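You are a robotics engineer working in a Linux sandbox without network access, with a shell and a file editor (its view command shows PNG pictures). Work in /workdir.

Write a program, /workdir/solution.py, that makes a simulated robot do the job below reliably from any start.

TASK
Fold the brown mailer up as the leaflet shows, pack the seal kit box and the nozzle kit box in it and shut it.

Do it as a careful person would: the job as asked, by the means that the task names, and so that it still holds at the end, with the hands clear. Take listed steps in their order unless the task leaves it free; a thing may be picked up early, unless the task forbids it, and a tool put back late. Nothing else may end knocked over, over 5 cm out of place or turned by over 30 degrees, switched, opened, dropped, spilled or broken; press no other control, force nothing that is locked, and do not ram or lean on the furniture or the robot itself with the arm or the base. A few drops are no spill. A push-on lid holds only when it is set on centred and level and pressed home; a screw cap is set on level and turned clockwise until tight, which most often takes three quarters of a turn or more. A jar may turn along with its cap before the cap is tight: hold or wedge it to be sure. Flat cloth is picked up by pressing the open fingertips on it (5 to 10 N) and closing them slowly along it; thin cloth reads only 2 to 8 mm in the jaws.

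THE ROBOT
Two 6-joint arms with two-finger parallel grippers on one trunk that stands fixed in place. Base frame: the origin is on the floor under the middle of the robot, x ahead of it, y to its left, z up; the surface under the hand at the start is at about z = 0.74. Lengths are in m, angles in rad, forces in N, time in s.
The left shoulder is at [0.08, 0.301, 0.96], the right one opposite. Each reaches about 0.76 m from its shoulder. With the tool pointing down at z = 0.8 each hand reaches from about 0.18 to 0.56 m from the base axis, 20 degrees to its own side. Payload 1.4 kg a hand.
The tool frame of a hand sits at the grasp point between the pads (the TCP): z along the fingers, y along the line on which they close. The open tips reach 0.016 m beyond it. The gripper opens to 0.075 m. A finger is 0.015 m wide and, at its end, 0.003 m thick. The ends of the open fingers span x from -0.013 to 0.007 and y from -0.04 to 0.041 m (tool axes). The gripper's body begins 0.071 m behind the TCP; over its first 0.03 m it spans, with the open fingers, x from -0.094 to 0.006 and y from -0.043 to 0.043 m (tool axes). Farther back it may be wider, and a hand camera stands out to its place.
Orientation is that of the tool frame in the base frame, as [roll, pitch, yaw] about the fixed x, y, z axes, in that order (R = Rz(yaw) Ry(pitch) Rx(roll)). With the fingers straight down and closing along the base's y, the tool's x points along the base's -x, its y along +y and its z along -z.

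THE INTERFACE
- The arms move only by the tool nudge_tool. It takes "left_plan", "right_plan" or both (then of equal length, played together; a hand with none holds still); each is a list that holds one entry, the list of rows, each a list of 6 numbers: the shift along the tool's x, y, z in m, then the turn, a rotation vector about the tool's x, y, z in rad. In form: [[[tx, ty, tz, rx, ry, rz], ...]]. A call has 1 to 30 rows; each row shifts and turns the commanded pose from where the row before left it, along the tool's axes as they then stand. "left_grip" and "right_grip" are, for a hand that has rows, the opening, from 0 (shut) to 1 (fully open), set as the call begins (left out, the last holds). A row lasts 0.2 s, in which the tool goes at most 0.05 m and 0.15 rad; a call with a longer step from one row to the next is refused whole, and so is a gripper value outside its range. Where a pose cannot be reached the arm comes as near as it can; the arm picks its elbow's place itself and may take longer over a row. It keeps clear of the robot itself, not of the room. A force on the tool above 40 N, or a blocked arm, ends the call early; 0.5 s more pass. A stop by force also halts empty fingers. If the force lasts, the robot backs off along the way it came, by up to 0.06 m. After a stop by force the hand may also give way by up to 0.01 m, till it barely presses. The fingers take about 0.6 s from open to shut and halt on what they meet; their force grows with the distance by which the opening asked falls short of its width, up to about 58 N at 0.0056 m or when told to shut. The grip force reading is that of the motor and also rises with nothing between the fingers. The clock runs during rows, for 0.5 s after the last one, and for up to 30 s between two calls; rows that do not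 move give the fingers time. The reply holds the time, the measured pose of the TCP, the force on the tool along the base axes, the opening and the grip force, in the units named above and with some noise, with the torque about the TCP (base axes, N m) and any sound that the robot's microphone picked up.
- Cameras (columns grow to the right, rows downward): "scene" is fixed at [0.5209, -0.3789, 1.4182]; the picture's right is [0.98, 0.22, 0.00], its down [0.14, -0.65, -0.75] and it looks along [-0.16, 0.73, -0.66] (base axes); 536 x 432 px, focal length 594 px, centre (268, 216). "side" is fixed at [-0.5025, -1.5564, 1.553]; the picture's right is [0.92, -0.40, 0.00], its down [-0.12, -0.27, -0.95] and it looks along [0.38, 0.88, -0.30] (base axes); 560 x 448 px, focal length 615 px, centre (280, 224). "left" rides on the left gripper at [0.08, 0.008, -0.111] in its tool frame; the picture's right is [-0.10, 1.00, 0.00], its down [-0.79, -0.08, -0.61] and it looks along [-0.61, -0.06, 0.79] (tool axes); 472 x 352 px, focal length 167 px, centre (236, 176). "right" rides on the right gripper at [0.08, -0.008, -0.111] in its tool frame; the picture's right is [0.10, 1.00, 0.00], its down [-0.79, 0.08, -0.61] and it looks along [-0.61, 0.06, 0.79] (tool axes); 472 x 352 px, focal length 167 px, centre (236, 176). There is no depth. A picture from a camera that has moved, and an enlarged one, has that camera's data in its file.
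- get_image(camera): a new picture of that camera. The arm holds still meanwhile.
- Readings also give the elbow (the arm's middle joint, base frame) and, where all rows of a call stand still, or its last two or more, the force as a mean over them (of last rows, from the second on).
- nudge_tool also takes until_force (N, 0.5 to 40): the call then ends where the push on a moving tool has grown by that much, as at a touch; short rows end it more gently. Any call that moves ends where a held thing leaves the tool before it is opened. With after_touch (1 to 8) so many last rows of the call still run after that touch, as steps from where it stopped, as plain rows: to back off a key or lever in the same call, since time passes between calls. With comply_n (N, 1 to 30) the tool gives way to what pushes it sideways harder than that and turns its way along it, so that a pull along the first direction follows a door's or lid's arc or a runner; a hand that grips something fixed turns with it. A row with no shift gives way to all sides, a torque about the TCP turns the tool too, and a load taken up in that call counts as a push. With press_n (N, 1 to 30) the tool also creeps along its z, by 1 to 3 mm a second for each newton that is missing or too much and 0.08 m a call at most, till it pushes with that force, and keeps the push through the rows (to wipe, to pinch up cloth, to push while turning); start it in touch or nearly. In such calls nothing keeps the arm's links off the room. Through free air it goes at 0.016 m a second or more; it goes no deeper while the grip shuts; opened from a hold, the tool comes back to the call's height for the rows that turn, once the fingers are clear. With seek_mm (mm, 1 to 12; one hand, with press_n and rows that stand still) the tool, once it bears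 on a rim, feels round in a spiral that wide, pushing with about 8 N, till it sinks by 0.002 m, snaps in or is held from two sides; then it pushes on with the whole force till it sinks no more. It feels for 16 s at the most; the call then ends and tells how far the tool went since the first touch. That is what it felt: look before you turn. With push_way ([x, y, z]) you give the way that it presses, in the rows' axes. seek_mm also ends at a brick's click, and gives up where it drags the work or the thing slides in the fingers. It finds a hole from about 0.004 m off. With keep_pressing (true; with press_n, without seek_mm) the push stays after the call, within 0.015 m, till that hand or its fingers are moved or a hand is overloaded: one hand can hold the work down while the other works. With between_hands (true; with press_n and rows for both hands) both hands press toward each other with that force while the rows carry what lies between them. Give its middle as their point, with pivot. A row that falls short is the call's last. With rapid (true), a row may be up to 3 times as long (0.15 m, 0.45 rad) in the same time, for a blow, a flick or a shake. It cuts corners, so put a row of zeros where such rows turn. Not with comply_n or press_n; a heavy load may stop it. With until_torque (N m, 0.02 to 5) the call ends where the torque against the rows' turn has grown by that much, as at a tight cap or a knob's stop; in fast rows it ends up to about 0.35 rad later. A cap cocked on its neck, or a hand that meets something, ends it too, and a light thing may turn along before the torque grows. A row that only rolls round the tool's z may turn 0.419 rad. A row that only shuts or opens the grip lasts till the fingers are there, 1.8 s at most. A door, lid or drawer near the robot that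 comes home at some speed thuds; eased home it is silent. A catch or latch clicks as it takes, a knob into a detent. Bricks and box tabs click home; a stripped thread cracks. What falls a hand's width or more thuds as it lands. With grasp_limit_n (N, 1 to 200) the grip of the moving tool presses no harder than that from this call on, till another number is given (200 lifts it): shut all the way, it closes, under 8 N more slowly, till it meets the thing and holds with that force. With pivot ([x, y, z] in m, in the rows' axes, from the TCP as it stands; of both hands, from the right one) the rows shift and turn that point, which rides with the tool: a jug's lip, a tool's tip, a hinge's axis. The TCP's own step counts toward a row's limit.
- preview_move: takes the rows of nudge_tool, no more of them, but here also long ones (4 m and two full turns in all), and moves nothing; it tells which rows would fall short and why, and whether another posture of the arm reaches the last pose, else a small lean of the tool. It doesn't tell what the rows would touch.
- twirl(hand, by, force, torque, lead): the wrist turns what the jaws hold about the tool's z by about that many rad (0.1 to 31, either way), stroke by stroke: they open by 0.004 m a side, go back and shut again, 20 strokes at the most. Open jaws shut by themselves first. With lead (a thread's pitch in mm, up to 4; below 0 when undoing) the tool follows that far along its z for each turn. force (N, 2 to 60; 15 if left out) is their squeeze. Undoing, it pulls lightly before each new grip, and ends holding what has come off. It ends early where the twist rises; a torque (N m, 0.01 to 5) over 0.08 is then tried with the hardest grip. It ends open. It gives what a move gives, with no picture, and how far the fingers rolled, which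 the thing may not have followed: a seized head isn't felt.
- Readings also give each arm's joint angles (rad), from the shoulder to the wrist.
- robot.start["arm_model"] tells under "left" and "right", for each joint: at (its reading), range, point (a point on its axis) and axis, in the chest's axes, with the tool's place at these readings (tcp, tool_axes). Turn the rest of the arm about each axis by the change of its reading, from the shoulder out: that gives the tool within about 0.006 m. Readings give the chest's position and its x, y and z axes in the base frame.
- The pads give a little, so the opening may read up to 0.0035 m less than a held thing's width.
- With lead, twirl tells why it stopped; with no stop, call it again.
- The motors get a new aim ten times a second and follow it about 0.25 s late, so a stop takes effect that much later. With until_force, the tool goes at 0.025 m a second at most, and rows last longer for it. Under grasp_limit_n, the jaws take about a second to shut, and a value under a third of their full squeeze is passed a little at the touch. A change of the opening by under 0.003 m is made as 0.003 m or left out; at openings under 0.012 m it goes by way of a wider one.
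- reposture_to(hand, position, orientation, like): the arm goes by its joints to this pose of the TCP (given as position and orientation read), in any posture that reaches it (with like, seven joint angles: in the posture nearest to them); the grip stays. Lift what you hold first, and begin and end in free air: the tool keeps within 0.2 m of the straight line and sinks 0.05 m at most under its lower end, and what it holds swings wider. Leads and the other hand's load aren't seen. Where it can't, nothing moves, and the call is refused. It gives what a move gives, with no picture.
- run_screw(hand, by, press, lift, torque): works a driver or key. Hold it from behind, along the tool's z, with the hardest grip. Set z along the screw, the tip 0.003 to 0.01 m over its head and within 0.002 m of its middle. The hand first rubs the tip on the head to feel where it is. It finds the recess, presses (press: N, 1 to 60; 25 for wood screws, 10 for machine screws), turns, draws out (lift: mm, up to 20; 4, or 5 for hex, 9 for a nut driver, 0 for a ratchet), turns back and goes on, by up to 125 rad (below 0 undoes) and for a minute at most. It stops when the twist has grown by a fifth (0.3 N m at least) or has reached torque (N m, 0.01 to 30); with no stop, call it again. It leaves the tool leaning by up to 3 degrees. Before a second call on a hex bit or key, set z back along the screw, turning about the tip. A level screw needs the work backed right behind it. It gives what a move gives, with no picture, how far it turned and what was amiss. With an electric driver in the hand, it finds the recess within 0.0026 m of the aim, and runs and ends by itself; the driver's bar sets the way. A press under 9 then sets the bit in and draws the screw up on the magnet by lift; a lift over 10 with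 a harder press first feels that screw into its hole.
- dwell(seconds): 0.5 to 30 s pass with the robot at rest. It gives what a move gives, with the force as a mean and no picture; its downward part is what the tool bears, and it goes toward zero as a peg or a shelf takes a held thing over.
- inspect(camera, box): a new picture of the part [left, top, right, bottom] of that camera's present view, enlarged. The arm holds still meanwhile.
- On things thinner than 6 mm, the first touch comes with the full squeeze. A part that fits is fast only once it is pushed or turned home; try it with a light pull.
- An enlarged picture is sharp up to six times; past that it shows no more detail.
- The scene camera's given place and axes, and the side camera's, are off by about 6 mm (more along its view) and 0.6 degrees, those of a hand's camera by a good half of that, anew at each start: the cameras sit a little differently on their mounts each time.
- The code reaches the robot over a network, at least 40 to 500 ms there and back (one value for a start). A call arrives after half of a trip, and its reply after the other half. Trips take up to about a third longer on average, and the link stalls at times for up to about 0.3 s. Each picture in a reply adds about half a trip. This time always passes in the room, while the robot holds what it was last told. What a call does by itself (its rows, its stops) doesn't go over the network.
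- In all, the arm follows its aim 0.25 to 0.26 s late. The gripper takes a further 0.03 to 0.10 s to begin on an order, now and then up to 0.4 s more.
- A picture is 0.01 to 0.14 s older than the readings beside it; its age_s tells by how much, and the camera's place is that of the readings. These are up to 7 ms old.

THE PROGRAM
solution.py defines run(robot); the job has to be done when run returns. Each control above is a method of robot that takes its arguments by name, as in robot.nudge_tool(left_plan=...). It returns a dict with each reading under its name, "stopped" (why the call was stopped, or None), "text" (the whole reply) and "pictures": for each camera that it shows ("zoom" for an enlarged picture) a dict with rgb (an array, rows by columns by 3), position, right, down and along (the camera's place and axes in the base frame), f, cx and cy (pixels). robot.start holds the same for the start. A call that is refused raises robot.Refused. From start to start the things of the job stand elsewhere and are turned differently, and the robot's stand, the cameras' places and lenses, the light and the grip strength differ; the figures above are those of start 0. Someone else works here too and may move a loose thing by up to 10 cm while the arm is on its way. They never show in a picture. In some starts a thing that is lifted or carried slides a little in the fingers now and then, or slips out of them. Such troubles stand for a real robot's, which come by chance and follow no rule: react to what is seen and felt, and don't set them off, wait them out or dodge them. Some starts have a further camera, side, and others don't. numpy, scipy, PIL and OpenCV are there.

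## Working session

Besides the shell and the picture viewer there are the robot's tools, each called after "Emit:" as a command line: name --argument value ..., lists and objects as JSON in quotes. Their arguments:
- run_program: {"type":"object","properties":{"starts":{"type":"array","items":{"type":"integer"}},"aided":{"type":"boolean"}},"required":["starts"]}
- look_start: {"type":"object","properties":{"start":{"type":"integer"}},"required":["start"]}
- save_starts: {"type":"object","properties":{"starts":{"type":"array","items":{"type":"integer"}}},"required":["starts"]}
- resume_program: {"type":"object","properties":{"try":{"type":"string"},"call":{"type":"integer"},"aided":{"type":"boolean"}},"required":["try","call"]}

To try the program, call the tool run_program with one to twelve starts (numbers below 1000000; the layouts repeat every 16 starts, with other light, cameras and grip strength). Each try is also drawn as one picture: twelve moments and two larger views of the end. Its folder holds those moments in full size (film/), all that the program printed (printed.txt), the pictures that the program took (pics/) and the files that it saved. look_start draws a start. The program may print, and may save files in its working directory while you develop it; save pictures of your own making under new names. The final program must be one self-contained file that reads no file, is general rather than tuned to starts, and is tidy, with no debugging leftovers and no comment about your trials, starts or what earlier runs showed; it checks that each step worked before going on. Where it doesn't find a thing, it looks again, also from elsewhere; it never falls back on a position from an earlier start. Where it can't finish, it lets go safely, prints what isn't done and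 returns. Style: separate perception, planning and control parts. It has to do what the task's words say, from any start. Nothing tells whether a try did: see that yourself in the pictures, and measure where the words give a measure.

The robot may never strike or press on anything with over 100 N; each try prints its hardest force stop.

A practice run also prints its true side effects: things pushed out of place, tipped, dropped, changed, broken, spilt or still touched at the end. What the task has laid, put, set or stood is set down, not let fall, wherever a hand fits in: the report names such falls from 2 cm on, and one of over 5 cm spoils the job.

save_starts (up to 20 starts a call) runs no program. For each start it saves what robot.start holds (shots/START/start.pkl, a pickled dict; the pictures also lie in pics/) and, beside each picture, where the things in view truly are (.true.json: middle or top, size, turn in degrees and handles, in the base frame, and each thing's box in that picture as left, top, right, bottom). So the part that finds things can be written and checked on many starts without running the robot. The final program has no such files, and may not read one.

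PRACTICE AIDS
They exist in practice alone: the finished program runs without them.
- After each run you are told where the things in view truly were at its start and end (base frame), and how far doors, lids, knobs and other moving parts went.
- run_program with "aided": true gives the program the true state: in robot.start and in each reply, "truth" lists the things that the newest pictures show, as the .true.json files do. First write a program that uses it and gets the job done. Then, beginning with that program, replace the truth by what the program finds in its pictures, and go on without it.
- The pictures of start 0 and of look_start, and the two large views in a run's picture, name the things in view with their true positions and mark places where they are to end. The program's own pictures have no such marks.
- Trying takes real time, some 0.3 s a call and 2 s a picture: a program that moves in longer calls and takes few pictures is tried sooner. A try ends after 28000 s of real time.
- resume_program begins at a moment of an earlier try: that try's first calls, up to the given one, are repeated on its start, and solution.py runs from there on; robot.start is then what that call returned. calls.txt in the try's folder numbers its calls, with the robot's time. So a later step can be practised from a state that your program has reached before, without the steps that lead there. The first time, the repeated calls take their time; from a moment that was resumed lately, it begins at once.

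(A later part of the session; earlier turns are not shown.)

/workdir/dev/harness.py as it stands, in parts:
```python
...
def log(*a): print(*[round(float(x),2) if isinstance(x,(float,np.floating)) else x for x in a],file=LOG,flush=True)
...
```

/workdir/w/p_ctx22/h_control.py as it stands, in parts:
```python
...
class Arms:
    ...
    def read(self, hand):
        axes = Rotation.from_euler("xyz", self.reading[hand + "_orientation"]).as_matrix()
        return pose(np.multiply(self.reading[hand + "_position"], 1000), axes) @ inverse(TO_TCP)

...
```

```bash
cd /workdir; sed -n '/^class Ground/,/^class Router/p' p/f_plan.py; sed -n '/^class Strokes/,$p' p/f_plan.py; sed -n '/^def follow_lid/,/^def /p' p/e_see.py
```

```text
class Ground:
    """A map of the table's plane: where the table is, and how high whatever stands round the work place may be."""
    CELL = 10
    CELLS = map_cells(CELL)

    def __init__(self, heights, table):
        self.heights, self.table = heights, table
        self.tops = np.full(heights.shape, -1000.0)
        for cells, drop in ((1, 0), (2, 15), (3, 40)):
            spread = cv2.dilate(heights, cv2.getStructuringElement(cv2.MORPH_ELLIPSE, (2 * cells + 1,) * 2))
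            self.tops = np.maximum(self.tops, np.where(spread > 0, TABLE_Z + spread - drop, -1000))

    @classmethod
    def within(cls, points, margin=0.0):
        """The cells within the hull of these points."""
        sides = ConvexHull(points[:, :2]).equations
        return (cls.CELLS @ sides[:, :2].T + sides[:, 2] <= margin).all(-1)

    @classmethod
    def around(cls, seen, bare, ceilings):
        """Only the bare table and the gap between it and the robot are free. The broader a thing, the higher it may be."""
        regions, _ = ndimage.label(bare)
        bare = regions == np.bincount(regions[bare]).argmax()
        table = cls.within(cls.CELLS[bare & seen], -cls.CELL)
        gap = cls.within(np.vstack([cls.CELLS[bare], block((-200, -560), (TRUNK_FRONT + 60, 560))])) & ~table
        gap &= ndimage.binary_propagation(cls.CELLS[..., 0] < TRUNK_FRONT, mask=gap & ~bare) | bare
        depth = ndimage.distance_transform_edt(~(bare | gap)) * cls.CELL
        return cls(np.where(depth > 0, np.clip(3.5 * (depth - cls.CELL), 30, ceilings), 0), table | bare & seen)

    @lru_cache(8)
    def with_blocks(self, blocks):
        """The map with these things on it, each given by its corners."""
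        heights = self.heights
        for corners in map(np.array, blocks):
            heights = np.maximum(heights, self.within(corners) * (corners[:, 2].max() - TABLE_Z))
        return Ground(heights, self.table)

    @cached_property
    def room(self):
        """How far each cell is from the nearest thing."""
        return (ndimage.distance_transform_edt(self.heights == 0) - ndimage.distance_transform_edt(self.heights > 0) - .5) * self.CELL

    @cached_property
    def support(self):
        """How far each cell is within the table's edge."""
        return (ndimage.distance_transform_edt(self.table) - ndimage.distance_transform_edt(~self.table)) * self.CELL

    def at(self, values, points):
        cells = np.rint((points[..., :2] - self.CELLS[0, 0]) / self.CELL).astype(int)
        return values.ravel()[np.ravel_multi_index((cells[..., 0], cells[..., 1]), values.shape, "clip")]

    def clearance(self, points):
        return (points[..., 2] - self.at(self.tops, points)).min(-1)


def blocks(*things):
    """Things, each given by points on it, as a key for the map that has them on it."""
    return tuple(tuple(map(tuple, points[ConvexHull(points).vertices].round())) for points in things)


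@dataclass
class Scene:
    """The mailer's pose and crease angles, the kit boxes that are not yet in it, and the bare surroundings."""
    mailer: np.ndarray
    angles: dict
    bare: Ground
    kits: list = field(default_factory=list)
    failures: list = field(default_factory=list)        # hands, each with a pose from which the present step has failed

    @property
    def ground(self):
        return self.bare.with_blocks(blocks(*(kit.outline for kit in self.kits)))

    def points(self):
        return apply(self.mailer, card_points(self.angles))

    def without(self, kit):
        return replace(self, kits=[other for other in self.kits if other is not kit])


def carry_length(a, b):
    """One measure for how far apart two poses are."""
    distance, angle = apart(a, b)
    return np.hypot(distance, 3 * angle)


def above_trunk(points):
    return np.maximum(points[..., 0] - TRUNK_FRONT, points[..., 2] - TRUNK_TOP).min(-1) - 20


def beside_columns(points):
    """The room between these points and the columns that carry the shoulders."""
    return np.hypot(points[..., 0] - SHOULDER["left"][0], np.abs(points[..., 1]) - SHOULDER["left"][1]).min(-1) - 95


def room_clearance(parts, ground, wary=0):
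    """Room left between an arm and the table, the things on it and the robot's own trunk, columns and mast."""
    fingers, palm, wrist, forearm = parts_points(parts[:2]), *(parts_points([part]) for part in parts[2:])
    every, hand = np.concatenate([fingers, palm, wrist, forearm], -2), np.concatenate([fingers, palm], -2)
    return np.min([above_trunk(every) - wary, beside_columns(hand), np.hypot(every[..., 0], every[..., 1]).min(-1) - 70,
                   every[..., fingers.shape[-2]:, 2].min(-1) - TABLE_Z - 4, ground.clearance(every)], 0)


def arm_gap(parts, other, touching=True):
    """Room left between an arm and the points of the other one, beyond what the robot insists on and, if asked, between the hands."""
    hand, told_hand, arm = other
    gaps = [parts_distance(parts[3:], told_hand) - 32, parts_distance(parts[:3], arm) - 32, parts_distance(parts[3:], arm) - 50]
    return np.min(gaps + ([parts_distance(parts[:2], hand) - 12, parts_distance(parts[2:3], hand) - 22] if touching else []), 0)


class Router:
class Strokes:
    """Candidates for one stroke of a hand, in the mailer's frame. Axis 0 counts candidates, axis 1 stations.

    `states` are the crease angles at each station. The fingertips may touch the panels in `touched`,
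    and the whole fingers those in `held`. `press` is the most that the hand pushes down.
    """
    tools: np.ndarray
    openings: np.ndarray
    states: list
    cost: np.ndarray
    touched: tuple = ()
    held: tuple = ()
    notes: dict = field(default_factory=dict)
    press: float = 0

    def __post_init__(self):
        self.openings = np.broadcast_to(self.openings, self.tools.shape[:2]).astype(float)
        self.cost = np.broadcast_to(self.cost, len(self.tools)).astype(float)

    def __len__(self):
        return len(self.tools)

    def __getitem__(self, which):
        return replace(self, tools=self.tools[which], openings=self.openings[which], cost=self.cost[which],
                       notes={name: values[which] for name, values in self.notes.items()})

    def keep(self, room, least, enough, weight):
        """Drops the candidates with too little room and charges the others for what they lack."""
        return replace(self, cost=self.cost + weight * (1 - np.minimum(room / enough, 1)) ** 2)[room >= least]

    def __add__(self, other):
        def both(a, b):
            return np.concatenate([a, b])
        return replace(self, tools=both(self.tools, other.tools), openings=both(self.openings, other.openings),
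                       cost=both(self.cost, other.cost), notes={name: both(self.notes[name], other.notes[name]) for name in self.notes})

    def best(self, count):
        return self[np.argsort(self.cost)[:count]]

    def thinned(self, count):
        """So many of the candidates: most of the cheap ones and fewer of the dear."""
        if len(self) <= count:
            return self
        shuffled = np.random.default_rng(0).permutation(len(self))
        share = np.linspace(0, 1, count) ** 2
        return self[shuffled[np.argsort(self.cost[shuffled], kind="stable")][np.arange(count) + (share * (len(self) - count)).astype(int)]]


def card_room(strokes, slack):
    """The room between each candidate's hand and the card that it should not touch; exact down to `slack` below nothing."""
    room = np.full(len(strokes), np.inf)
    for station in np.argsort(-np.abs(np.arange(len(strokes.states)) - len(strokes.states) / 2)):
        alive = np.flatnonzero(room + slack >= 1)
        state = strokes.states[station]
        others = [name for name in PANELS if name not in strokes.touched + strokes.held]
        apart_from, touched, everything = card_points(state, others), card_points(state, strokes.touched), card_points(state)[::3]
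        for some in np.array_split(alive, len(alive) // 200 + 1) if len(alive) else ():
            tools = strokes.tools[some, station]
            fingers = finger_parts(tools, strokes.openings[some, station])
            tips = cKDTree(np.vstack([place_of(places) for _, places in fingers]))
            near = np.vstack([apart_from[tips.query(apart_from, distance_upper_bound=125)[0] < 125],
                              touched[tips.query(touched)[0] > 18]])
            room[some] = np.min([room[some], parts_distance(fingers, near) - BOARD / 2,
                                 (PALM.distance(tools, everything) - BOARD / 2) * .6 - 1], 0)
    return room


def clear_of_card(strokes, slack=0):
    """The candidates whose hand touches the card only where it should, or elsewhere bends it by `slack` at the most."""
    return strokes.keep(card_room(strokes, slack) + slack, 1, 8, 3)


def mostly_clear_of_card(strokes):
    """The candidates that are clear of the card; where there are hardly any, also those that brush it."""
    for slack in (0, 3, 6, 10):
        clear = clear_of_card(strokes, slack)
        if len(clear) >= 6:
            break
    return clear


def within_reach(strokes, hand, mailer):
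    margin = joint_margin(solve(hand, mailer @ strokes.tools)).min(1)
    return strokes.keep(margin, .08, .3, 1.5)


def pressing_parts(hand, q, opening, press):
    """The arm as it is told to go, so as to push down with this force."""
    return arm_parts(hand, command_for(hand, q, -press * Z), opening)


def clear_of_room(strokes, hand, scene):
    q = solve(hand, scene.mailer @ strokes.tools)
    room = room_clearance(arm_parts(hand, q, strokes.openings), scene.ground)
    if strokes.press:
        room = np.minimum(room, above_trunk(parts_points(pressing_parts(hand, q, strokes.openings, strokes.press))) + 6)
    return strokes.keep(room.min(1), 0, 15, 1.5)


def arm_clear_of_card(strokes, hand, scene):
    room = np.full(len(strokes), np.inf)
    for station, state in enumerate(strokes.states):
        parts = arm_parts(hand, solve(hand, scene.mailer @ strokes.tools[:, station]), 0.0)
        room = np.minimum(room, parts_distance(parts[3:], apply(scene.mailer, card_points(state)[::7])))
    return strokes.keep(room, 8, 20, 1)


def feasible(strokes, hand, scene):
    """The candidates that this arm can make, cheapest first."""
    for tool in (tool for failed, tool in scene.failures if failed == hand):
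        strokes = replace(strokes, cost=strokes.cost + 1.2 * np.exp(-(carry_length(tool, scene.mailer @ strokes.tools[:, 0]) / 50) ** 2))
    strokes = clear_of_room(within_reach(strokes, hand, scene.mailer).thinned(300), hand, scene)
    return arm_clear_of_card(strokes, hand, scene).best(300)


def rough_cost(strokes, hand, places, ground):
    """A quick guess at what the cheapest candidate costs with the mailer at each of these places."""
    strokes, costs = strokes.thinned(70), []
    stations = np.unique(np.linspace(0, len(strokes.states) - 1, 5).round().astype(int))
    marks = vec((-94, -43, -87), (-94, 43, -87), (102, 0, -120), (-44, 0, -211), (-75, 0, -260))
    for some in np.array_split(places, len(places) // 200 + 1):
        tools = some[:, None, None] @ strokes.tools[:, stations]
        margin, points = joint_margin(solve(hand, tools)).min(-1), apply(tools, marks)
        room = np.min([ground.clearance(points), above_trunk(points), beside_columns(points[..., :3, :])], (0, -1))
        cost = strokes.cost + 1.5 * (1 - np.minimum(margin / .3, 1)) ** 2
        costs.append(np.where((margin > .1) & (room > 5), cost, np.inf).min(1, initial=np.inf))
    return np.concatenate(costs)


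def swept_points(strokes, hand, mailer, until=None):
    """Points on the arm through the stations of the first candidate."""
    q, openings = solve(hand, mailer @ strokes.tools[0, :until]), strokes.openings[0, :until]
    return arm_points(arm_parts(hand, q, openings), strokes.press and pressing_parts(hand, q[-1], openings[-1], strokes.press))


def clear_of_arm(strokes, hand, mailer, other_arm):
    q, openings = solve(hand, mailer @ strokes.tools[:, 0]), strokes.openings[:, 0]
    gap = np.minimum(arm_gap(arm_parts(hand, q, openings), other_arm), arm_gap(pressing_parts(hand, q, openings, strokes.press), other_arm, False))
    return strokes.keep(gap, 0, 20, 1.5)


@dataclass
class Choice:
    """The hand and the candidate for a step, and the candidate with which the other hand holds the card."""
    hand: str
    stroke: Strokes
    hold: Strokes = None
    among: int = 100        # how many candidates this hand had to choose from

    @property
    def cost(self):
        return self.stroke.cost[0] + (self.hold.cost[0] if self.hold else 0)

    @property
    def notes(self):
        return {name: values[0] for name, values in self.stroke.notes.items()}


def cheapest(choices):
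    return min((choice for choice in choices if choice and choice.stroke), key=lambda choice: choice.cost, default=None)


@dataclass
class Step:
    """One step of the job, planned for the shape that the mailer has at `angles`.

    Each kind of step gives its candidates (`strokes`), the angles that it should leave (`outcome`),
    and whether the scene shows that it is `done`.
    """
    angles: dict = field(default=None, kw_only=True)
    HELD_UNTIL = None       # the station from which on the other hand need not hold the card
    PRESS, PINNED = 0, 18   # the forces with which the hand that makes the step, and the other, press the card down
    ATTEMPTS = 10
    SHOWS = True            # whether pictures can tell that the step is still to be made
    SLOPE = 36              # how steeply the hands' cameras look down to tell what has come of it

    def needs(self):
        """The steps that have to be made first if the scene does not show them done."""
        return []

    def holds(self, states):
        """Candidates for the other hand, if it has to hold the card meanwhile."""
        return None

    def outcome(self):
        return {}

    @cached_property
    def options(self):
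        strokes = self.strokes()
        holds = self.holds(strokes.states)
        return mostly_clear_of_card(replace(strokes.thinned(6000), press=self.PRESS)), holds and mostly_clear_of_card(replace(holds, press=self.PINNED))

    def rate(self, places, scene):
        """A quick guess at the step's cost with the mailer at each of these places."""
        (strokes, holds), costs = self.options, [np.full(len(places), np.inf)]
        for hand in HANDS if strokes else ():
            cost = rough_cost(strokes, hand, places, scene.ground)
            if holds:
                crossing = MIRROR[hand] * (places[:, 1, :3] @ place_of(strokes.tools).reshape(-1, 3).mean(0))
                cost += np.maximum(crossing - 30, 0) / 20
                alive = np.isfinite(cost)
                cost[alive] += rough_cost(holds.thinned(25), OTHER[hand], places[alive], scene.ground).clip(max=3)
            costs.append(cost)
        return np.min(costs, 0)

    def choose(self, scene):
        """The cheapest way to make the step, if there is one."""
        (strokes, holds), choices = self.options, []
        for hand in HANDS:
            options = feasible(strokes, hand, scene)
            if holds is None or not options:
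                choices += [Choice(hand, options[:1], None, len(options))] if options else []
                continue
            holders = feasible(holds, OTHER[hand], scene).thinned(120)
            for number in np.unique(np.geomspace(1, len(options), 12).astype(int) - 1) if holders else ():
                option = options[number:number + 1]
                if all(option.cost[0] + holders.cost[0] < choice.cost for choice in choices):
                    swept = swept_points(option, hand, scene.mailer, self.HELD_UNTIL)
                    hold = clear_of_arm(holders, OTHER[hand], scene.mailer, swept).best(1)
                    choices += [Choice(hand, option, hold, len(options))] if hold else []
        return cheapest(choices)


# ======================================================================================
# Planning: where to look from
# ======================================================================================

def in_sight(cameras, points, opening=0):
    """The share of these points that a hand's camera sees past its own fingers."""
    local = apply(inverse(cameras), points)
    across, down = np.moveaxis(local[..., :2] / np.maximum(local[..., 2:], 1), -1, 0)
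    lowest = np.select([np.abs(across) > .95, np.abs(across) < opening / 280], [.6, .35], -.14)
    return ((np.abs(across) < 1.3) & (down > -1) & (down < lowest)).mean(-1)


def free_poses(hand, low, high, most_lean, count):
    """Hand poses of all sorts within a box that the arm reaches easily."""
    random, (axes, _) = np.random.default_rng(0), attitudes(most_lean)
    tools = pose(random.uniform(low, high, (count, 3)), random.choice(axes, count))
    return tools[joint_margin(solve(hand, tools)) > .16]


def survey_poses(hand, mount, router, blank, count):
    """Poses, as unlike each other as can be, from which a hand's camera sees much of the flat blank."""
    outline = apply(blank, OUTLINES[1:].reshape(-1, 3)[::3])
    middle = (outline.mean(0) * 2 + (380, 0, TABLE_Z)) / 3
    tools = free_poses(hand, (250, middle[1] - 230, TABLE_Z + 75), middle + (170, 230, 190), 50, 12000)
    tools = tools[np.argsort(-in_sight(tools @ mount, outline) + np.linalg.norm(place_of(tools) - middle, axis=1) / 1500)[:len(tools) // 5]]
    tools = tools[router.clearance(solve(hand, tools)) > 23]
    if len(tools) < count:
        raise Trouble(f"the {hand} hand cannot look at the blank")
    q, chosen = solve(hand, tools) * (2.5, 1.5, 1.2, 1.2, 1.2, .7), [0]
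    while len(chosen) < count:
        chosen.append(np.linalg.norm(q[:, None] - q[chosen], axis=-1).min(1).argmax())
    return tools[sorted(chosen, key=lambda number: q[number, 5])]


def lookout(hand, mount, router, target, watcher, slope):
    """A pose at its own side from which a hand's camera looks down on these points without hiding them from the watcher."""
    middle, height = (target.min(0) + target.max(0)) / 2, TABLE_Z + np.interp(slope, (15, 36), (40, 110))
    aside = middle[1] - MIRROR[hand] * 440
    tools = free_poses(hand, (210, aside - 110, height), (480, aside + 110, height + 130), 40, 12000)
    eyes = place_of(tools @ mount) - middle
    cost = (6 * (1 - in_sight(tools @ mount, target[::len(target) // 30 + 1])) + ((np.linalg.norm(eyes, axis=1) - 480) / 120) ** 2 +
            ((np.degrees(np.arcsin(unit(eyes)[:, 2])) - slope) / (.4 * slope)) ** 2 + 2 * (1 + tools[:, 2, 2]) + (solve(hand, tools)[:, 5] / 2) ** 2)
    tools, cost = tools[np.argsort(cost)[:250]], np.sort(cost)[:250]
    q, target = solve(hand, tools), target[::len(target) // 60 + 1]
    sight_lines = np.linspace(target, target + 520 * unit(watcher - target), 14).reshape(-1, 3)
    cost += np.where(router.clearance(q) > 23, 0, np.inf) + 4 * (parts_distance(arm_parts(hand, q, FULL_OPENING), sight_lines) < 12)
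    if not np.isfinite(cost).any():
        raise Trouble(f"the {hand} arm has no place to wait")
    return tools[cost.argmin()]


def follow_lid(views, mailer, guesses):
    """Fits the lid and the tuck flap near the best of some guesses. A hand may hide much of them."""
    fits = [CardFit(views, mailer, angles, (10, 2), {"lid": 12, "tuck": 15}) for angles in guesses]
    for fit in fits:
        for index, most in ((0, 30), (1, 30), (0, 9), (1, 9), (3 + CREASES.index("lid"), 15), (3 + CREASES.index("tuck"), 18)):
            fit.scan(index, fit.values[index] + most / 3 * vec(0, 1, -1, 2, -2, 3, -3), fit.overlap if index < 2 else fit.likeness)
        fit.expected = fit.values.copy()
        fit.refine((10, 7, 5, 4, 3, 3))
    return max(fits, key=lambda fit: fit.count * fit.agreement + 15 * (fit is fits[0]))


def search_mailer(views, angles, near):
```

```bash
cd /workdir; sed -n '/^class Router/,/^class Strokes/p' p/f_plan.py | head -60; sed -n '/^class Lead/,/^def sprung_back/p' p/g_strokes.py; for r in runs/105_* runs/104_*; do echo -n "$r: "; grep -A3 "STEP creasing" $r/log.txt | grep held | sed 's/.*held//' | grep -o "err\[[^]]*\]" | tr '\n' ' ' | cut -c1-170; echo; done
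```

```text
class Router:
    """Finds ways through free air for one arm while everything else stands still."""
    ROOM = 12

    def __init__(self, hand, opening, scene, other_arm, load=None, wary=0):
        """`wary` is the further room to leave to the robot's own body and other arm."""
        self.hand, self.opening, self.ground, self.other_arm = hand, opening, scene.ground, other_arm
        self.card, self.load, self.wary = scene.points(), load, wary
        self.random = np.random.default_rng(wary)

    def clearance(self, q, stride=3):
        parts = arm_parts(self.hand, q, self.opening)
        room = [parts_distance(parts, self.card[::stride]) - BOARD / 2, room_clearance(parts, self.ground, self.wary) + 8,
                arm_gap(parts, self.other_arm) + 8 - self.wary, place_of(parts[2][1])[..., 2] - TABLE_Z,
                np.where(joint_margin(q) > .05, np.inf, -100)]
        if self.load:
            solid, grip = self.load
            places = parts[2][1] @ grip
            points = apply(places, solid.points)
            room += [solid.distance(places, self.card[::stride]), self.ground.clearance(points),
                     points[..., 2].min(-1) - TABLE_Z]
        return np.min(room, 0)

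    def way_out(self, q, bends=2):
        """Corner points of the way from a tight place into free air that keeps the most room, in few straight pieces."""
        tool, steps = forward(self.hand, q), np.arange(0, 160, 6.0)
        here = self.clearance(q[None], 1)[0]
        if here > self.ROOM + 3:
            return [q]
        ways = vec(*[(0, 0, -1)] + [way for way in itertools.product((0, 1, -1), (0, 1, -1), (-3, -1.2, -.3)) if any(way[:2])])
        ways = np.vstack([unit(ways) @ tool[:3, :3].T, Z])
        paths = solve(self.hand, pose(ways[:, None] * steps[:, None]) @ tool)
        room = np.array([self.clearance(path, 1) for path in paths])
        least = np.minimum.accumulate(np.c_[room[:, 1], room[:, 1:]], 1)
        score = np.minimum(least - here, 2) - .004 * steps - .1 * np.linalg.norm(ways - ways[0], axis=1)[:, None]
        usable = least > min(here - 1.5, 3)
        done = usable & (room > self.ROOM + 3)
        if done.any():
            return [q, paths.reshape(-1, 6)[np.where(done, score, -np.inf).argmax()]]
        usable[:, :2] = False
        if not bends or not usable.any():
            raise Trouble(f"the {self.hand} hand has no clear way in or out")
        return [q] + self.way_out(paths.reshape(-1, 6)[np.where(usable, score + room + .05 * steps, -np.inf).argmax()], bends - 1)

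    @staticmethod
    def line(a, b):
        return np.linspace(a, b, int(np.abs((b - a) * (5, 5, 4, 3, 2.5, 1.2)).sum() * 6) + 2)

    def free(self, a, b):
        return self.clearance(self.line(a, b)).min() > self.ROOM

    def connect(self, start, goal):
        """Corner points of a way between two postures, found by growing a tree from each."""
        if self.free(start, goal):
            return [start, goal]
        trees = [[(start, None)], [(goal, None)]]
        for attempt in range(1200):
            aim = start + self.random.random() * (goal - start) + self.random.normal(0, .25 + attempt / 1500, 6)
            ends = []
            for tree in trees[::1 if attempt % 2 else -1]:
class Lead(Step):
    """One hand takes the mailer by its raised front wall and leads it through places, given in its present frame."""
    places: np.ndarray
    name = "moving the mailer"

    def states(self):
        return [{**self.angles, "place": place} for place in self.places]

    @property
    def last_bend(self):
        """How the front wall is stood at the end. Until its ears are folded it leans outward, or they would jam on the sides."""
        return 90 if "front" in locked(self.angles) else UPRIGHT if self.angles["left front ear"] > 45 else 71

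    def strokes(self):
        notes = dict(zip(("x", "flip", "pitch"), grid((-50, -28, 28, 50), (1, -1), (-30, -15, 0, 15, 30))))
        states = [{**state, "front": np.clip(state["front"], 80, 90)} for state in self.states()]
        states = [self.angles] * 2 + states + [{**states[-1], "front": self.last_bend}] * 2
        tools = np.stack([panel_poses(state)["front"] @ edge_grasps(notes, 24 - LID_Y, -1) for state in states], 1)
        tools[:, [0, -1]] = tools[:, [0, -1]] @ pose(-40 * Z)
        return Strokes(tools, 26, states, (notes["pitch"] / 35) ** 2 + (notes["x"] / 100) ** 2, held=("front",), notes=notes)

    def outcome(self):
        return {"front": np.clip(self.last_bend, 78, 87)}


class Shove(Lead):
    """While no wall stands, the fingertips press on the floor panel and slide the blank along without turning it."""

    def strokes(self):
        states = self.states()
        states = states[:1] + states + states[-1:]
        strokes = pins([(x, 35, BOARD, abs(x) / 100) for x in (0, -50, 50)], states)
        strokes.tools = np.array([state["place"] for state in states]) @ strokes.tools
        strokes.tools[:, [0, -1]] = pose(20 * Z) @ strokes.tools[:, [0, -1]]
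        return strokes

    def outcome(self):
        return {}


@dataclass
class Rock(Lead):
    """The mailer is tipped onto one side, which bends that side's crease against the table, so a finger fits under it."""
    side: str
    places: np.ndarray = field(init=False)
    TILTS = np.array([0, 1, 2, 3, 4, 3, 2, 1, 0]) * 13.5

    def __post_init__(self):
        edge = vec(SIDES[self.side] * OUTER_X, 0, 0)
        self.name = f"raising the {self.side} side wall"
        self.places = pose(edge + np.outer(np.minimum(self.TILTS / 5, 3), Z)) @ turn(Y, SIDES[self.side] * self.TILTS) @ pose(-edge)

    def needs(self):
        return [Ear(f"{self.side} {end} ear", 55) for end in ("back", "front")]

    def states(self):
        return [{**state, self.side + " outer": max(tilt, state[self.side + " outer"])} for state, tilt in zip(super().states(), self.TILTS)]

    def outcome(self):
        return {"front": 87, self.side + " outer": 15}

    def done(self, scene):
        return scene.angles[self.side + " outer"] > 8


# ======================================================================================
# Planning: the strokes that fold the card
# ======================================================================================

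def sprung_back(bend):
runs/105_start112: err[-1.7  3.9 -3.7] err[ -0.4 -16.4 -29.4] err[-2.2  5.1 -3.6] err[ 10.8 -17.2 -29.9] err[-6.7 -4.5 -3.4] err[-2.3  2.7 -1.2] err[-3.8  0.9 -3.6] err[ 5.4 -4.1 -6.3] 

runs/105_start114: err[-2.1  2.9 -2.9] err[ -3.1 -13.  -30.5] err[-3.   2.4 -2.9] err[ -1.7 -16.3 -30.1] err[-7.4 -1.1 -2.8] err[ -4.  -19.  -32.1] err[-6.8 -2.1 -2.6] err[ -2.3 -12.6 -31.4

runs/105_start115: err[-1.6  3.2 -0.5] err[ 4.   3.4 -4.1] err[-0.3 -6.  -6.1] err[ 3.4  1.6 -3.7] 

runs/105_start116: err[-2.   5.5 -3.6] err[1.8 5.1 2.7] err[-3.7  2.7 -1.4] err[ 0.7 -6.2 -5.3] 

runs/105_start117: err[3.9 7.8 2.6] err[ 5.   2.7 -3.5] err[-4.8 -3.7 -4.9] err[ 4.2  2.3 -4.1] 

runs/105_start118: err[-3.1 -4.7 -4.6] err[ 0.6  0.7 -1.6] err[-1.6 -4.1 -4.8] err[ 2.   0.3 -2. ] 

runs/105_start121: err[-1.4 -4.5 -3.6] err[-0.2  0.7 -1.9] err[-4.2 -3.5 -3.7] err[ 3.5 -1.8 -2.6] 

runs/105_start122: err[-3.1 -3.1 -4.7] err[ 3.5  1.6 -3.6] err[-2.3 -3.8 -4.4] err[ 4.4 -1.1 -3.6] 

runs/105_start124: err[1.4 7.5 1.6] err[ 2.3  2.9 -3.7] err[-2.7 -3.1 -5.2] err[ 5.  -0.3 -2.1] 

runs/105_start126: err[ 0.3  2.2 -1.6] err[ 3.5  1.3 -4. ] err[-3.3 -2.3 -5.6] err[ 3.9 -1.9 -2.6] 

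runs/105_start127: err[ 0.6  4.7 -1.8] err[ 5.6 -1.9 -3.4] err[-3.1 -3.1 -3.8] err[ 2.1  0.8 -2.2] 

runs/105_start98: err[-3.4  2.5 -3.7] err[-1.3  6.8  2.2] err[-5.1  0.3 -4. ] err[ 3.5 -4.5 -4.7] 

runs/104_start100: err[-4.2  1.1 -1.5] err[ 5.   1.9 -4.4] err[-3.8 -4.2 -5.1] err[ 5.8  1.5 -3.7] 

runs/104_start101: err[-2.6 -7.1 -5.4] err[-0.1  1.4 -2. ] err[-2.2 -7.3 -5.7] err[ 4.7 -1.4 -3.6] 

runs/104_start102: err[2.5 9.3 1.6] err[ 4.4  1.1 -3.7] err[-3.6 -4.1 -4.5] err[ 2.9  3.1 -3.1] 

runs/104_start103: err[ -0.7 -11.4  -8.8] err[ 4.2  0.6 -2.8] err[-2.6 -3.2 -5.7] err[ 2.4  0.  -2.4] 

runs/104_start104: err[3.5 5.5 0.1] err[ 7.8 -0.7 -3.7] err[-4.5 -2.8 -4.3] err[ 4.8 -1.7 -2.7] 

runs/104_start107: err[ 3.8  4.3 -1. ] err[ 4.9  0.5 -3.5] err[-2.4 -4.1 -6. ] err[ 3.6 -0.9 -1.5] 

runs/104_start109: err[-4.1  3.5  1. ] err[ 9.2 -4.  -4.2] err[-4.4 -1.2 -5.1] err[ 4.  -1.2 -3.6] 

runs/104_start110: err[-2.7 -1.8 -4.1] err[ 3.9  3.5 -5. ] err[-3.3 -2.9 -6. ] err[ 3.1 -0.5 -1.8] 

runs/104_start111: err[3.3 5.2 2.6] err[ 4.7  0.7 -3.6] err[-2.6 -3.2 -4.1] err[ 2.8  0.6 -2.8] 

runs/104_start96: err[-1.9  2.7 -3.1] err[  2.6 -15.1 -28.8] err[-1.8  3.6 -3.2] err[  4.6 -23.  -28. ] err[-2.9  1.4 -3.2] err[ -1.5 -17.3 -30.2] err[-3.3  1.8 -2.7] err[ -1.2 -17.2 -30.1

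runs/104_start97: err[-3.6 -5.1 -4. ] err[ 6.1 -0.4 -3.8] err[-4.6 -1.8 -4.3] err[ 1.8 -1.6 -3.1] 

runs/104_start98: 
```

```bash
cd /workdir; cat p/h_control.py | sed -n 1,150p
```

```text
# ======================================================================================
# Control
# ======================================================================================

TO_TCP = pose(-TCP_TO_TIP * Z)


def row_between(a, b):
    """The step from one pose of a hand to another, in the robot's terms."""
    change = inverse(a @ TO_TCP) @ b @ TO_TCP
    return [*(place_of(change) / 1000).tolist(), *to_rotvec(change).tolist()]


def short_of(a, b, distance, angle):
    """The pose on the way from a to b that is short of b by so much."""
    shift, swing = np.minimum(np.divide((distance, angle), np.maximum(apart(a, b), 1e-3)), 1)
    return pose(place_of(blend(b, a, shift)), blend(b, a, swing))


class Barred(Trouble):
    """The robot will not let an arm go where it was sent."""


@dataclass
class Way:
    """A true pose for a hand in the base frame, with the force that its point `at` is to exert there and a moment (N mm)."""
    tool: np.ndarray
    force: np.ndarray = field(default_factory=lambda: np.zeros(3))
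    at: np.ndarray = field(default_factory=lambda: np.zeros(3))
    moment: np.ndarray = field(default_factory=lambda: np.zeros(3))

    def toward(self, other, t):
        return Way(blend(self.tool, other.tool, t), self.force + t * (other.force - self.force),
                   self.at + t * (other.at - self.at), self.moment + t * (other.moment - self.moment))


class Arms:
    """Moves the hands along true poses and keeps the newest readings."""
    MOST_FORCE = 22

    def __init__(self, robot):
        self.robot, self.reading, self.clicks = robot, robot.start, 0
        self.effort = 1.0       # the share of the most force that is used; it is eased whenever the robot stops an arm
        self.models = {hand: ArmModel(hand, inverse(self.read(hand)) @ picture_pose(robot.start["pictures"][hand]))
                       for hand in HANDS}
        self.aim, self.rests = {hand: self.read(hand) for hand in HANDS}, dict.fromkeys(HANDS, 1)
        self.last = {hand: Way(self.tool(hand)) for hand in HANDS}
        self.grips = {hand: self.opening(hand) for hand in HANDS}

    def call(self, name, **arguments):
        try:
            reply = getattr(self.robot, name)(**arguments)
        except self.robot.Refused as reason:
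            raise Trouble(f"{name} was refused: {reason}") from None
        self.clicks += sum("click" in line for line in reply["text"].splitlines() if line.startswith("heard"))
        if "left_position" in reply:
            self.reading = reply
        return reply

    def read(self, hand):
        axes = Rotation.from_euler("xyz", self.reading[hand + "_orientation"]).as_matrix()
        return pose(np.multiply(self.reading[hand + "_position"], 1000), axes) @ inverse(TO_TCP)

    def joints(self, hand):
        return solve(hand, self.read(hand))

    def tool(self, hand):
        return self.models[hand].tool(self.joints(hand))

    def calibrate(self, hand, sightings):
        """Fits an arm's model to these sightings, and works out anew where its hand was last sent."""
        self.models[hand].fit(sightings)
        self.last[hand] = Way(self.models[hand].tool(solve(hand, self.aim[hand])))

    def opening(self, hand):
        return self.reading[hand + "_gripper_width"] * 1000

    def points(self, hand):
        return arm_points(*(arm_parts(hand, solve(hand, tool), self.opening(hand)) for tool in (self.tool(hand), self.aim[hand])))

    def wait(self, seconds):
        self.call("dwell", seconds=seconds)

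    def move(self, ways, step=8, swing=7, rest=0, openings=None, **options):
        """Leads each hand through its list of ways, by `step` mm and `swing` degrees a row at the most."""
        rows = {hand: [] for hand in ways}
        for number in range(max(map(len, ways.values()))):
            goals = {hand: path[min(number, len(path) - 1)] for hand, path in ways.items()}
            count = 1 + int(max(max(*np.divide(apart(self.last[hand].tool, goal.tool), (step, swing)),
                                    np.linalg.norm(goal.force - self.last[hand].force) / 5) for hand, goal in goals.items()))
            for hand, goal in goals.items():
                rows[hand] += [self.last[hand].toward(goal, (k + 1) / count) for k in range(count)]
                self.last[hand] = goal
        rows = {hand: path + path[-1:] * rest for hand, path in rows.items()}
        grips = {hand + "_grip": float(np.clip(width / FULL_OPENING, 0, 1)) for hand, width in (openings or {}).items()}
        self.grips.update(openings or {})
        self.play(rows, grips, options)

    def play(self, rows, grips, options):
        """Sends the rows, and follows what the robot makes of them. A push may fall short of its force, but no move of its pose."""
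        done, total, slips = 0, max(map(len, rows.values())), 0
        while done < total:
            aims = {hand: list(itertools.accumulate(path[done:done + 30], partial(self.next_aim, hand), initial=self.aim[hand]))
                    for hand, path in rows.items()}
            plans = {hand + "_plan": [[row_between(a, b) for a, b in zip(path, path[1:])]] for hand, path in aims.items()}
            reply = self.call("nudge_tool", **plans, **grips, **options)
            barred = re.findall(r"(left|right) hand out of reach.*?row (\d+).*?short by ([\d.]+) m and ([\d.]+) rad", reply["text"])
            count, grips = min([30, total - done] + [int(row) for _, row, _, _ in barred]), {}
            self.aim.update({hand: path[count] for hand, path in aims.items()})
            if reply["stopped"]:
                self.aim, self.rests = {hand: self.read(hand) for hand in HANDS}, dict.fromkeys(HANDS, 0)
                slipped = "left the tool" in reply["stopped"] and re.search(r"row (\d+)", reply["stopped"])
                if not slipped or slips == 3:
                    self.give_up(Trouble(f"a move ended early: {reply['stopped']}"))
                done, total, slips = done + int(slipped[1]) - 1, total + 2, slips + 1
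                rows = {hand: (rows.get(hand, []) + [self.last[hand]] * total)[:total] for hand in HANDS}
                continue
            done += count
            for hand, _, metres, rad in barred:
                self.aim[hand], self.rests[hand] = short_of(*aims[hand][count - 1:count + 1], 1000 * float(metres), np.degrees(float(rad))), 1
                if rows[hand][done - 1].force.any():
                    self.ease()
                elif float(metres) > .008 or float(rad) > .08:
                    self.give_up(Barred("an arm could not follow its way"))

    def ease(self):
        self.effort = max(.86 * self.effort, .6)

    def give_up(self, trouble):
        self.ease()
        self.last = {hand: Way(self.tool(hand)) for hand in HANDS}
        raise trouble

    def settle(self, hand):
        """In free air a hand rests about where it is told to. That puts right the note of its aim, which every stop upsets."""
        self.rests[hand] = 1 if carry_length(self.aim[hand], self.read(hand)) > 9 else self.rests[hand] + 1
        if self.rests[hand] == 1 and carry_length(self.aim[hand], self.read(hand)) > 5: log('   settled', hand, *apart(self.aim[hand], self.read(hand)))  #D
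        self.aim[hand] = blend(self.aim[hand], self.read(hand), max(1 / self.rests[hand], .12))

    def next_aim(self, hand, aim, way):
        """The pose to be commanded after this one, a row's step toward a way."""
        force = way.force / max(np.linalg.norm(way.force) / self.MOST_FORCE / self.effort, 1)
        goal = forward(hand, command_for(hand, self.models[hand].command(way.tool), force, way.at, way.moment, self.effort))
        shift, swing = np.reshape(row_between(aim, goal), (2, 3))
        shift, swing = shift * 49 / max(np.linalg.norm(shift), .049), swing * .149 / max(np.linalg.norm(swing), .149)
        return aim @ TO_TCP @ pose(shift, from_rotvec(swing)) @ inverse(TO_TCP)

    def grip(self, hand, opening, force=200, rest=3):
        self.move({hand: [self.last[hand]]}, rest=rest, openings={hand: opening}, grasp_limit_n=force)
```

```bash
cd /workdir; python3 - <<'E'
import glob,re
ws=[]
for f in sorted(glob.glob('runs/10[345]_*/log.txt')+glob.glob('runs/09[13]_*/log.txt')):
    t=open(f).read().split('\n'); hand=None
    for i,l in enumerate(t):
        if l.startswith('STEP rolling in'): hand=l.split()[7][0].upper() if l.split()[7] in('left','right') else None; hand=re.search(r'wall (left|right)',l)[1][0].upper()
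        if '] pinched' in l:
            m=re.search(hand+r' err\[[^]]*\] w([\d.]+)',l)
            if m: ws.append((float(m[1]),f.split('/')[1]))
ws.sort(); print(len(ws),ws[:6],ws[-14:])
E
```

```text
98 [(0.0, '093_start86'), (0.0, '104_start100'), (0.0, '104_start100'), (0.0, '104_start100'), (0.0, '105_start112'), (0.3, '104_start100')] [(8.9, '104_start104'), (8.9, '104_start104'), (8.9, '104_start110'), (8.9, '104_start110'), (8.9, '104_start97'), (8.9, '105_start116'), (8.9, '105_start117'), (8.9, '105_start124'), (8.9, '105_start124'), (9.0, '091_start67'), (9.1, '105_start127'), (9.6, '093_start82'), (36.7, '093_start86'), (42.6, '105_start98')]
```

```bash
cd /workdir; python3 - <<'E'
import glob,re
ws=[]
for f in sorted(glob.glob('runs/10[345]_*/log.txt')+glob.glob('runs/09[13]_*/log.txt')):
    t=open(f).read().split('\n'); hand=None
    for i,l in enumerate(t):
        if l.startswith('STEP rolling in'): hand=re.search(r'wall (left|right)',l)[1][0].upper(); i0=i
        if '] pinched' in l:
            m=re.search(hand+r' err\[[^]]*\] w([\d.]+)',l)
            if m and not 7<float(m[1])<11: print(f.split('/')[1],m[1]); print('\n'.join(x[:170] for x in t[i0:i+7] ) if f.split('/')[1] in('105_start112',) else '')
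            if m: ws.append(float(m[1]))
print(sorted(ws)[:16])
E
```

```text
093_start86 36.7

093_start86 0.0

104_start100 2.5

104_start100 0.0

104_start100 0.0

104_start100 0.3

104_start100 1.4

104_start100 0.0

104_start100 1.4

104_start100 0.6

104_start100 0.6

104_start100 2.0

104_start100 1.4

105_start112 0.0
STEP rolling in the right side wall right 8.0 y=-6.0 flip=1.0 pitch=-30.0 steep=0.0
   [961] 120 lead [-10.8 -25. ] L err[-3.   0.  -0.3] w2.7 R err[-35.2  14.7  53.2] w50.8 
   [964] 160 lead [-19.4 -25. ] L err[-2.9  0.  -0.3] w2.7 R err[-30.2  23.7  50.4] w29.2 
   [968] pinched L err[-3.  -0.1 -0.3] w2.7 R err[-21.5  30.8  45.5] w0.0 
   [973] again L err[-2.6 -0.1 -0.3] w2.7 R err[-62.2  25.2  58.9] w0.0 
   [979] rolled 0 clicks 0 roll [-0.2 -0.1  0.2] R err[ 0.4 -2.6 -0.8] w0.0 
   [980] rolled 3 clicks 0 roll [ 0.4 -3.8  1. ] R err[ 0.8 -2.2  0.3] w0.0 
   [981] rolled 7 clicks 0 roll [-0.7 -9.7  1.7] R err[ 6.4 -5.9  0.4] w0.0 
   ! 982 stopped in row 5 (right hand): the force on the tool passed its limit at 40 N (the readings are from after the stop); the commanded pose is now the measured one
TROUBLE a move ended early: stopped in row 5 (right hand): the force on the tool passed its limit at 40 N (the readings are from after the stop); the commanded pose is no
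105_start98 42.6

[0.0, 0.0, 0.0, 0.0, 0.0, 0.3, 0.6, 0.6, 1.4, 1.4, 1.4, 2.0, 2.5, 8.4, 8.5, 8.5]
```

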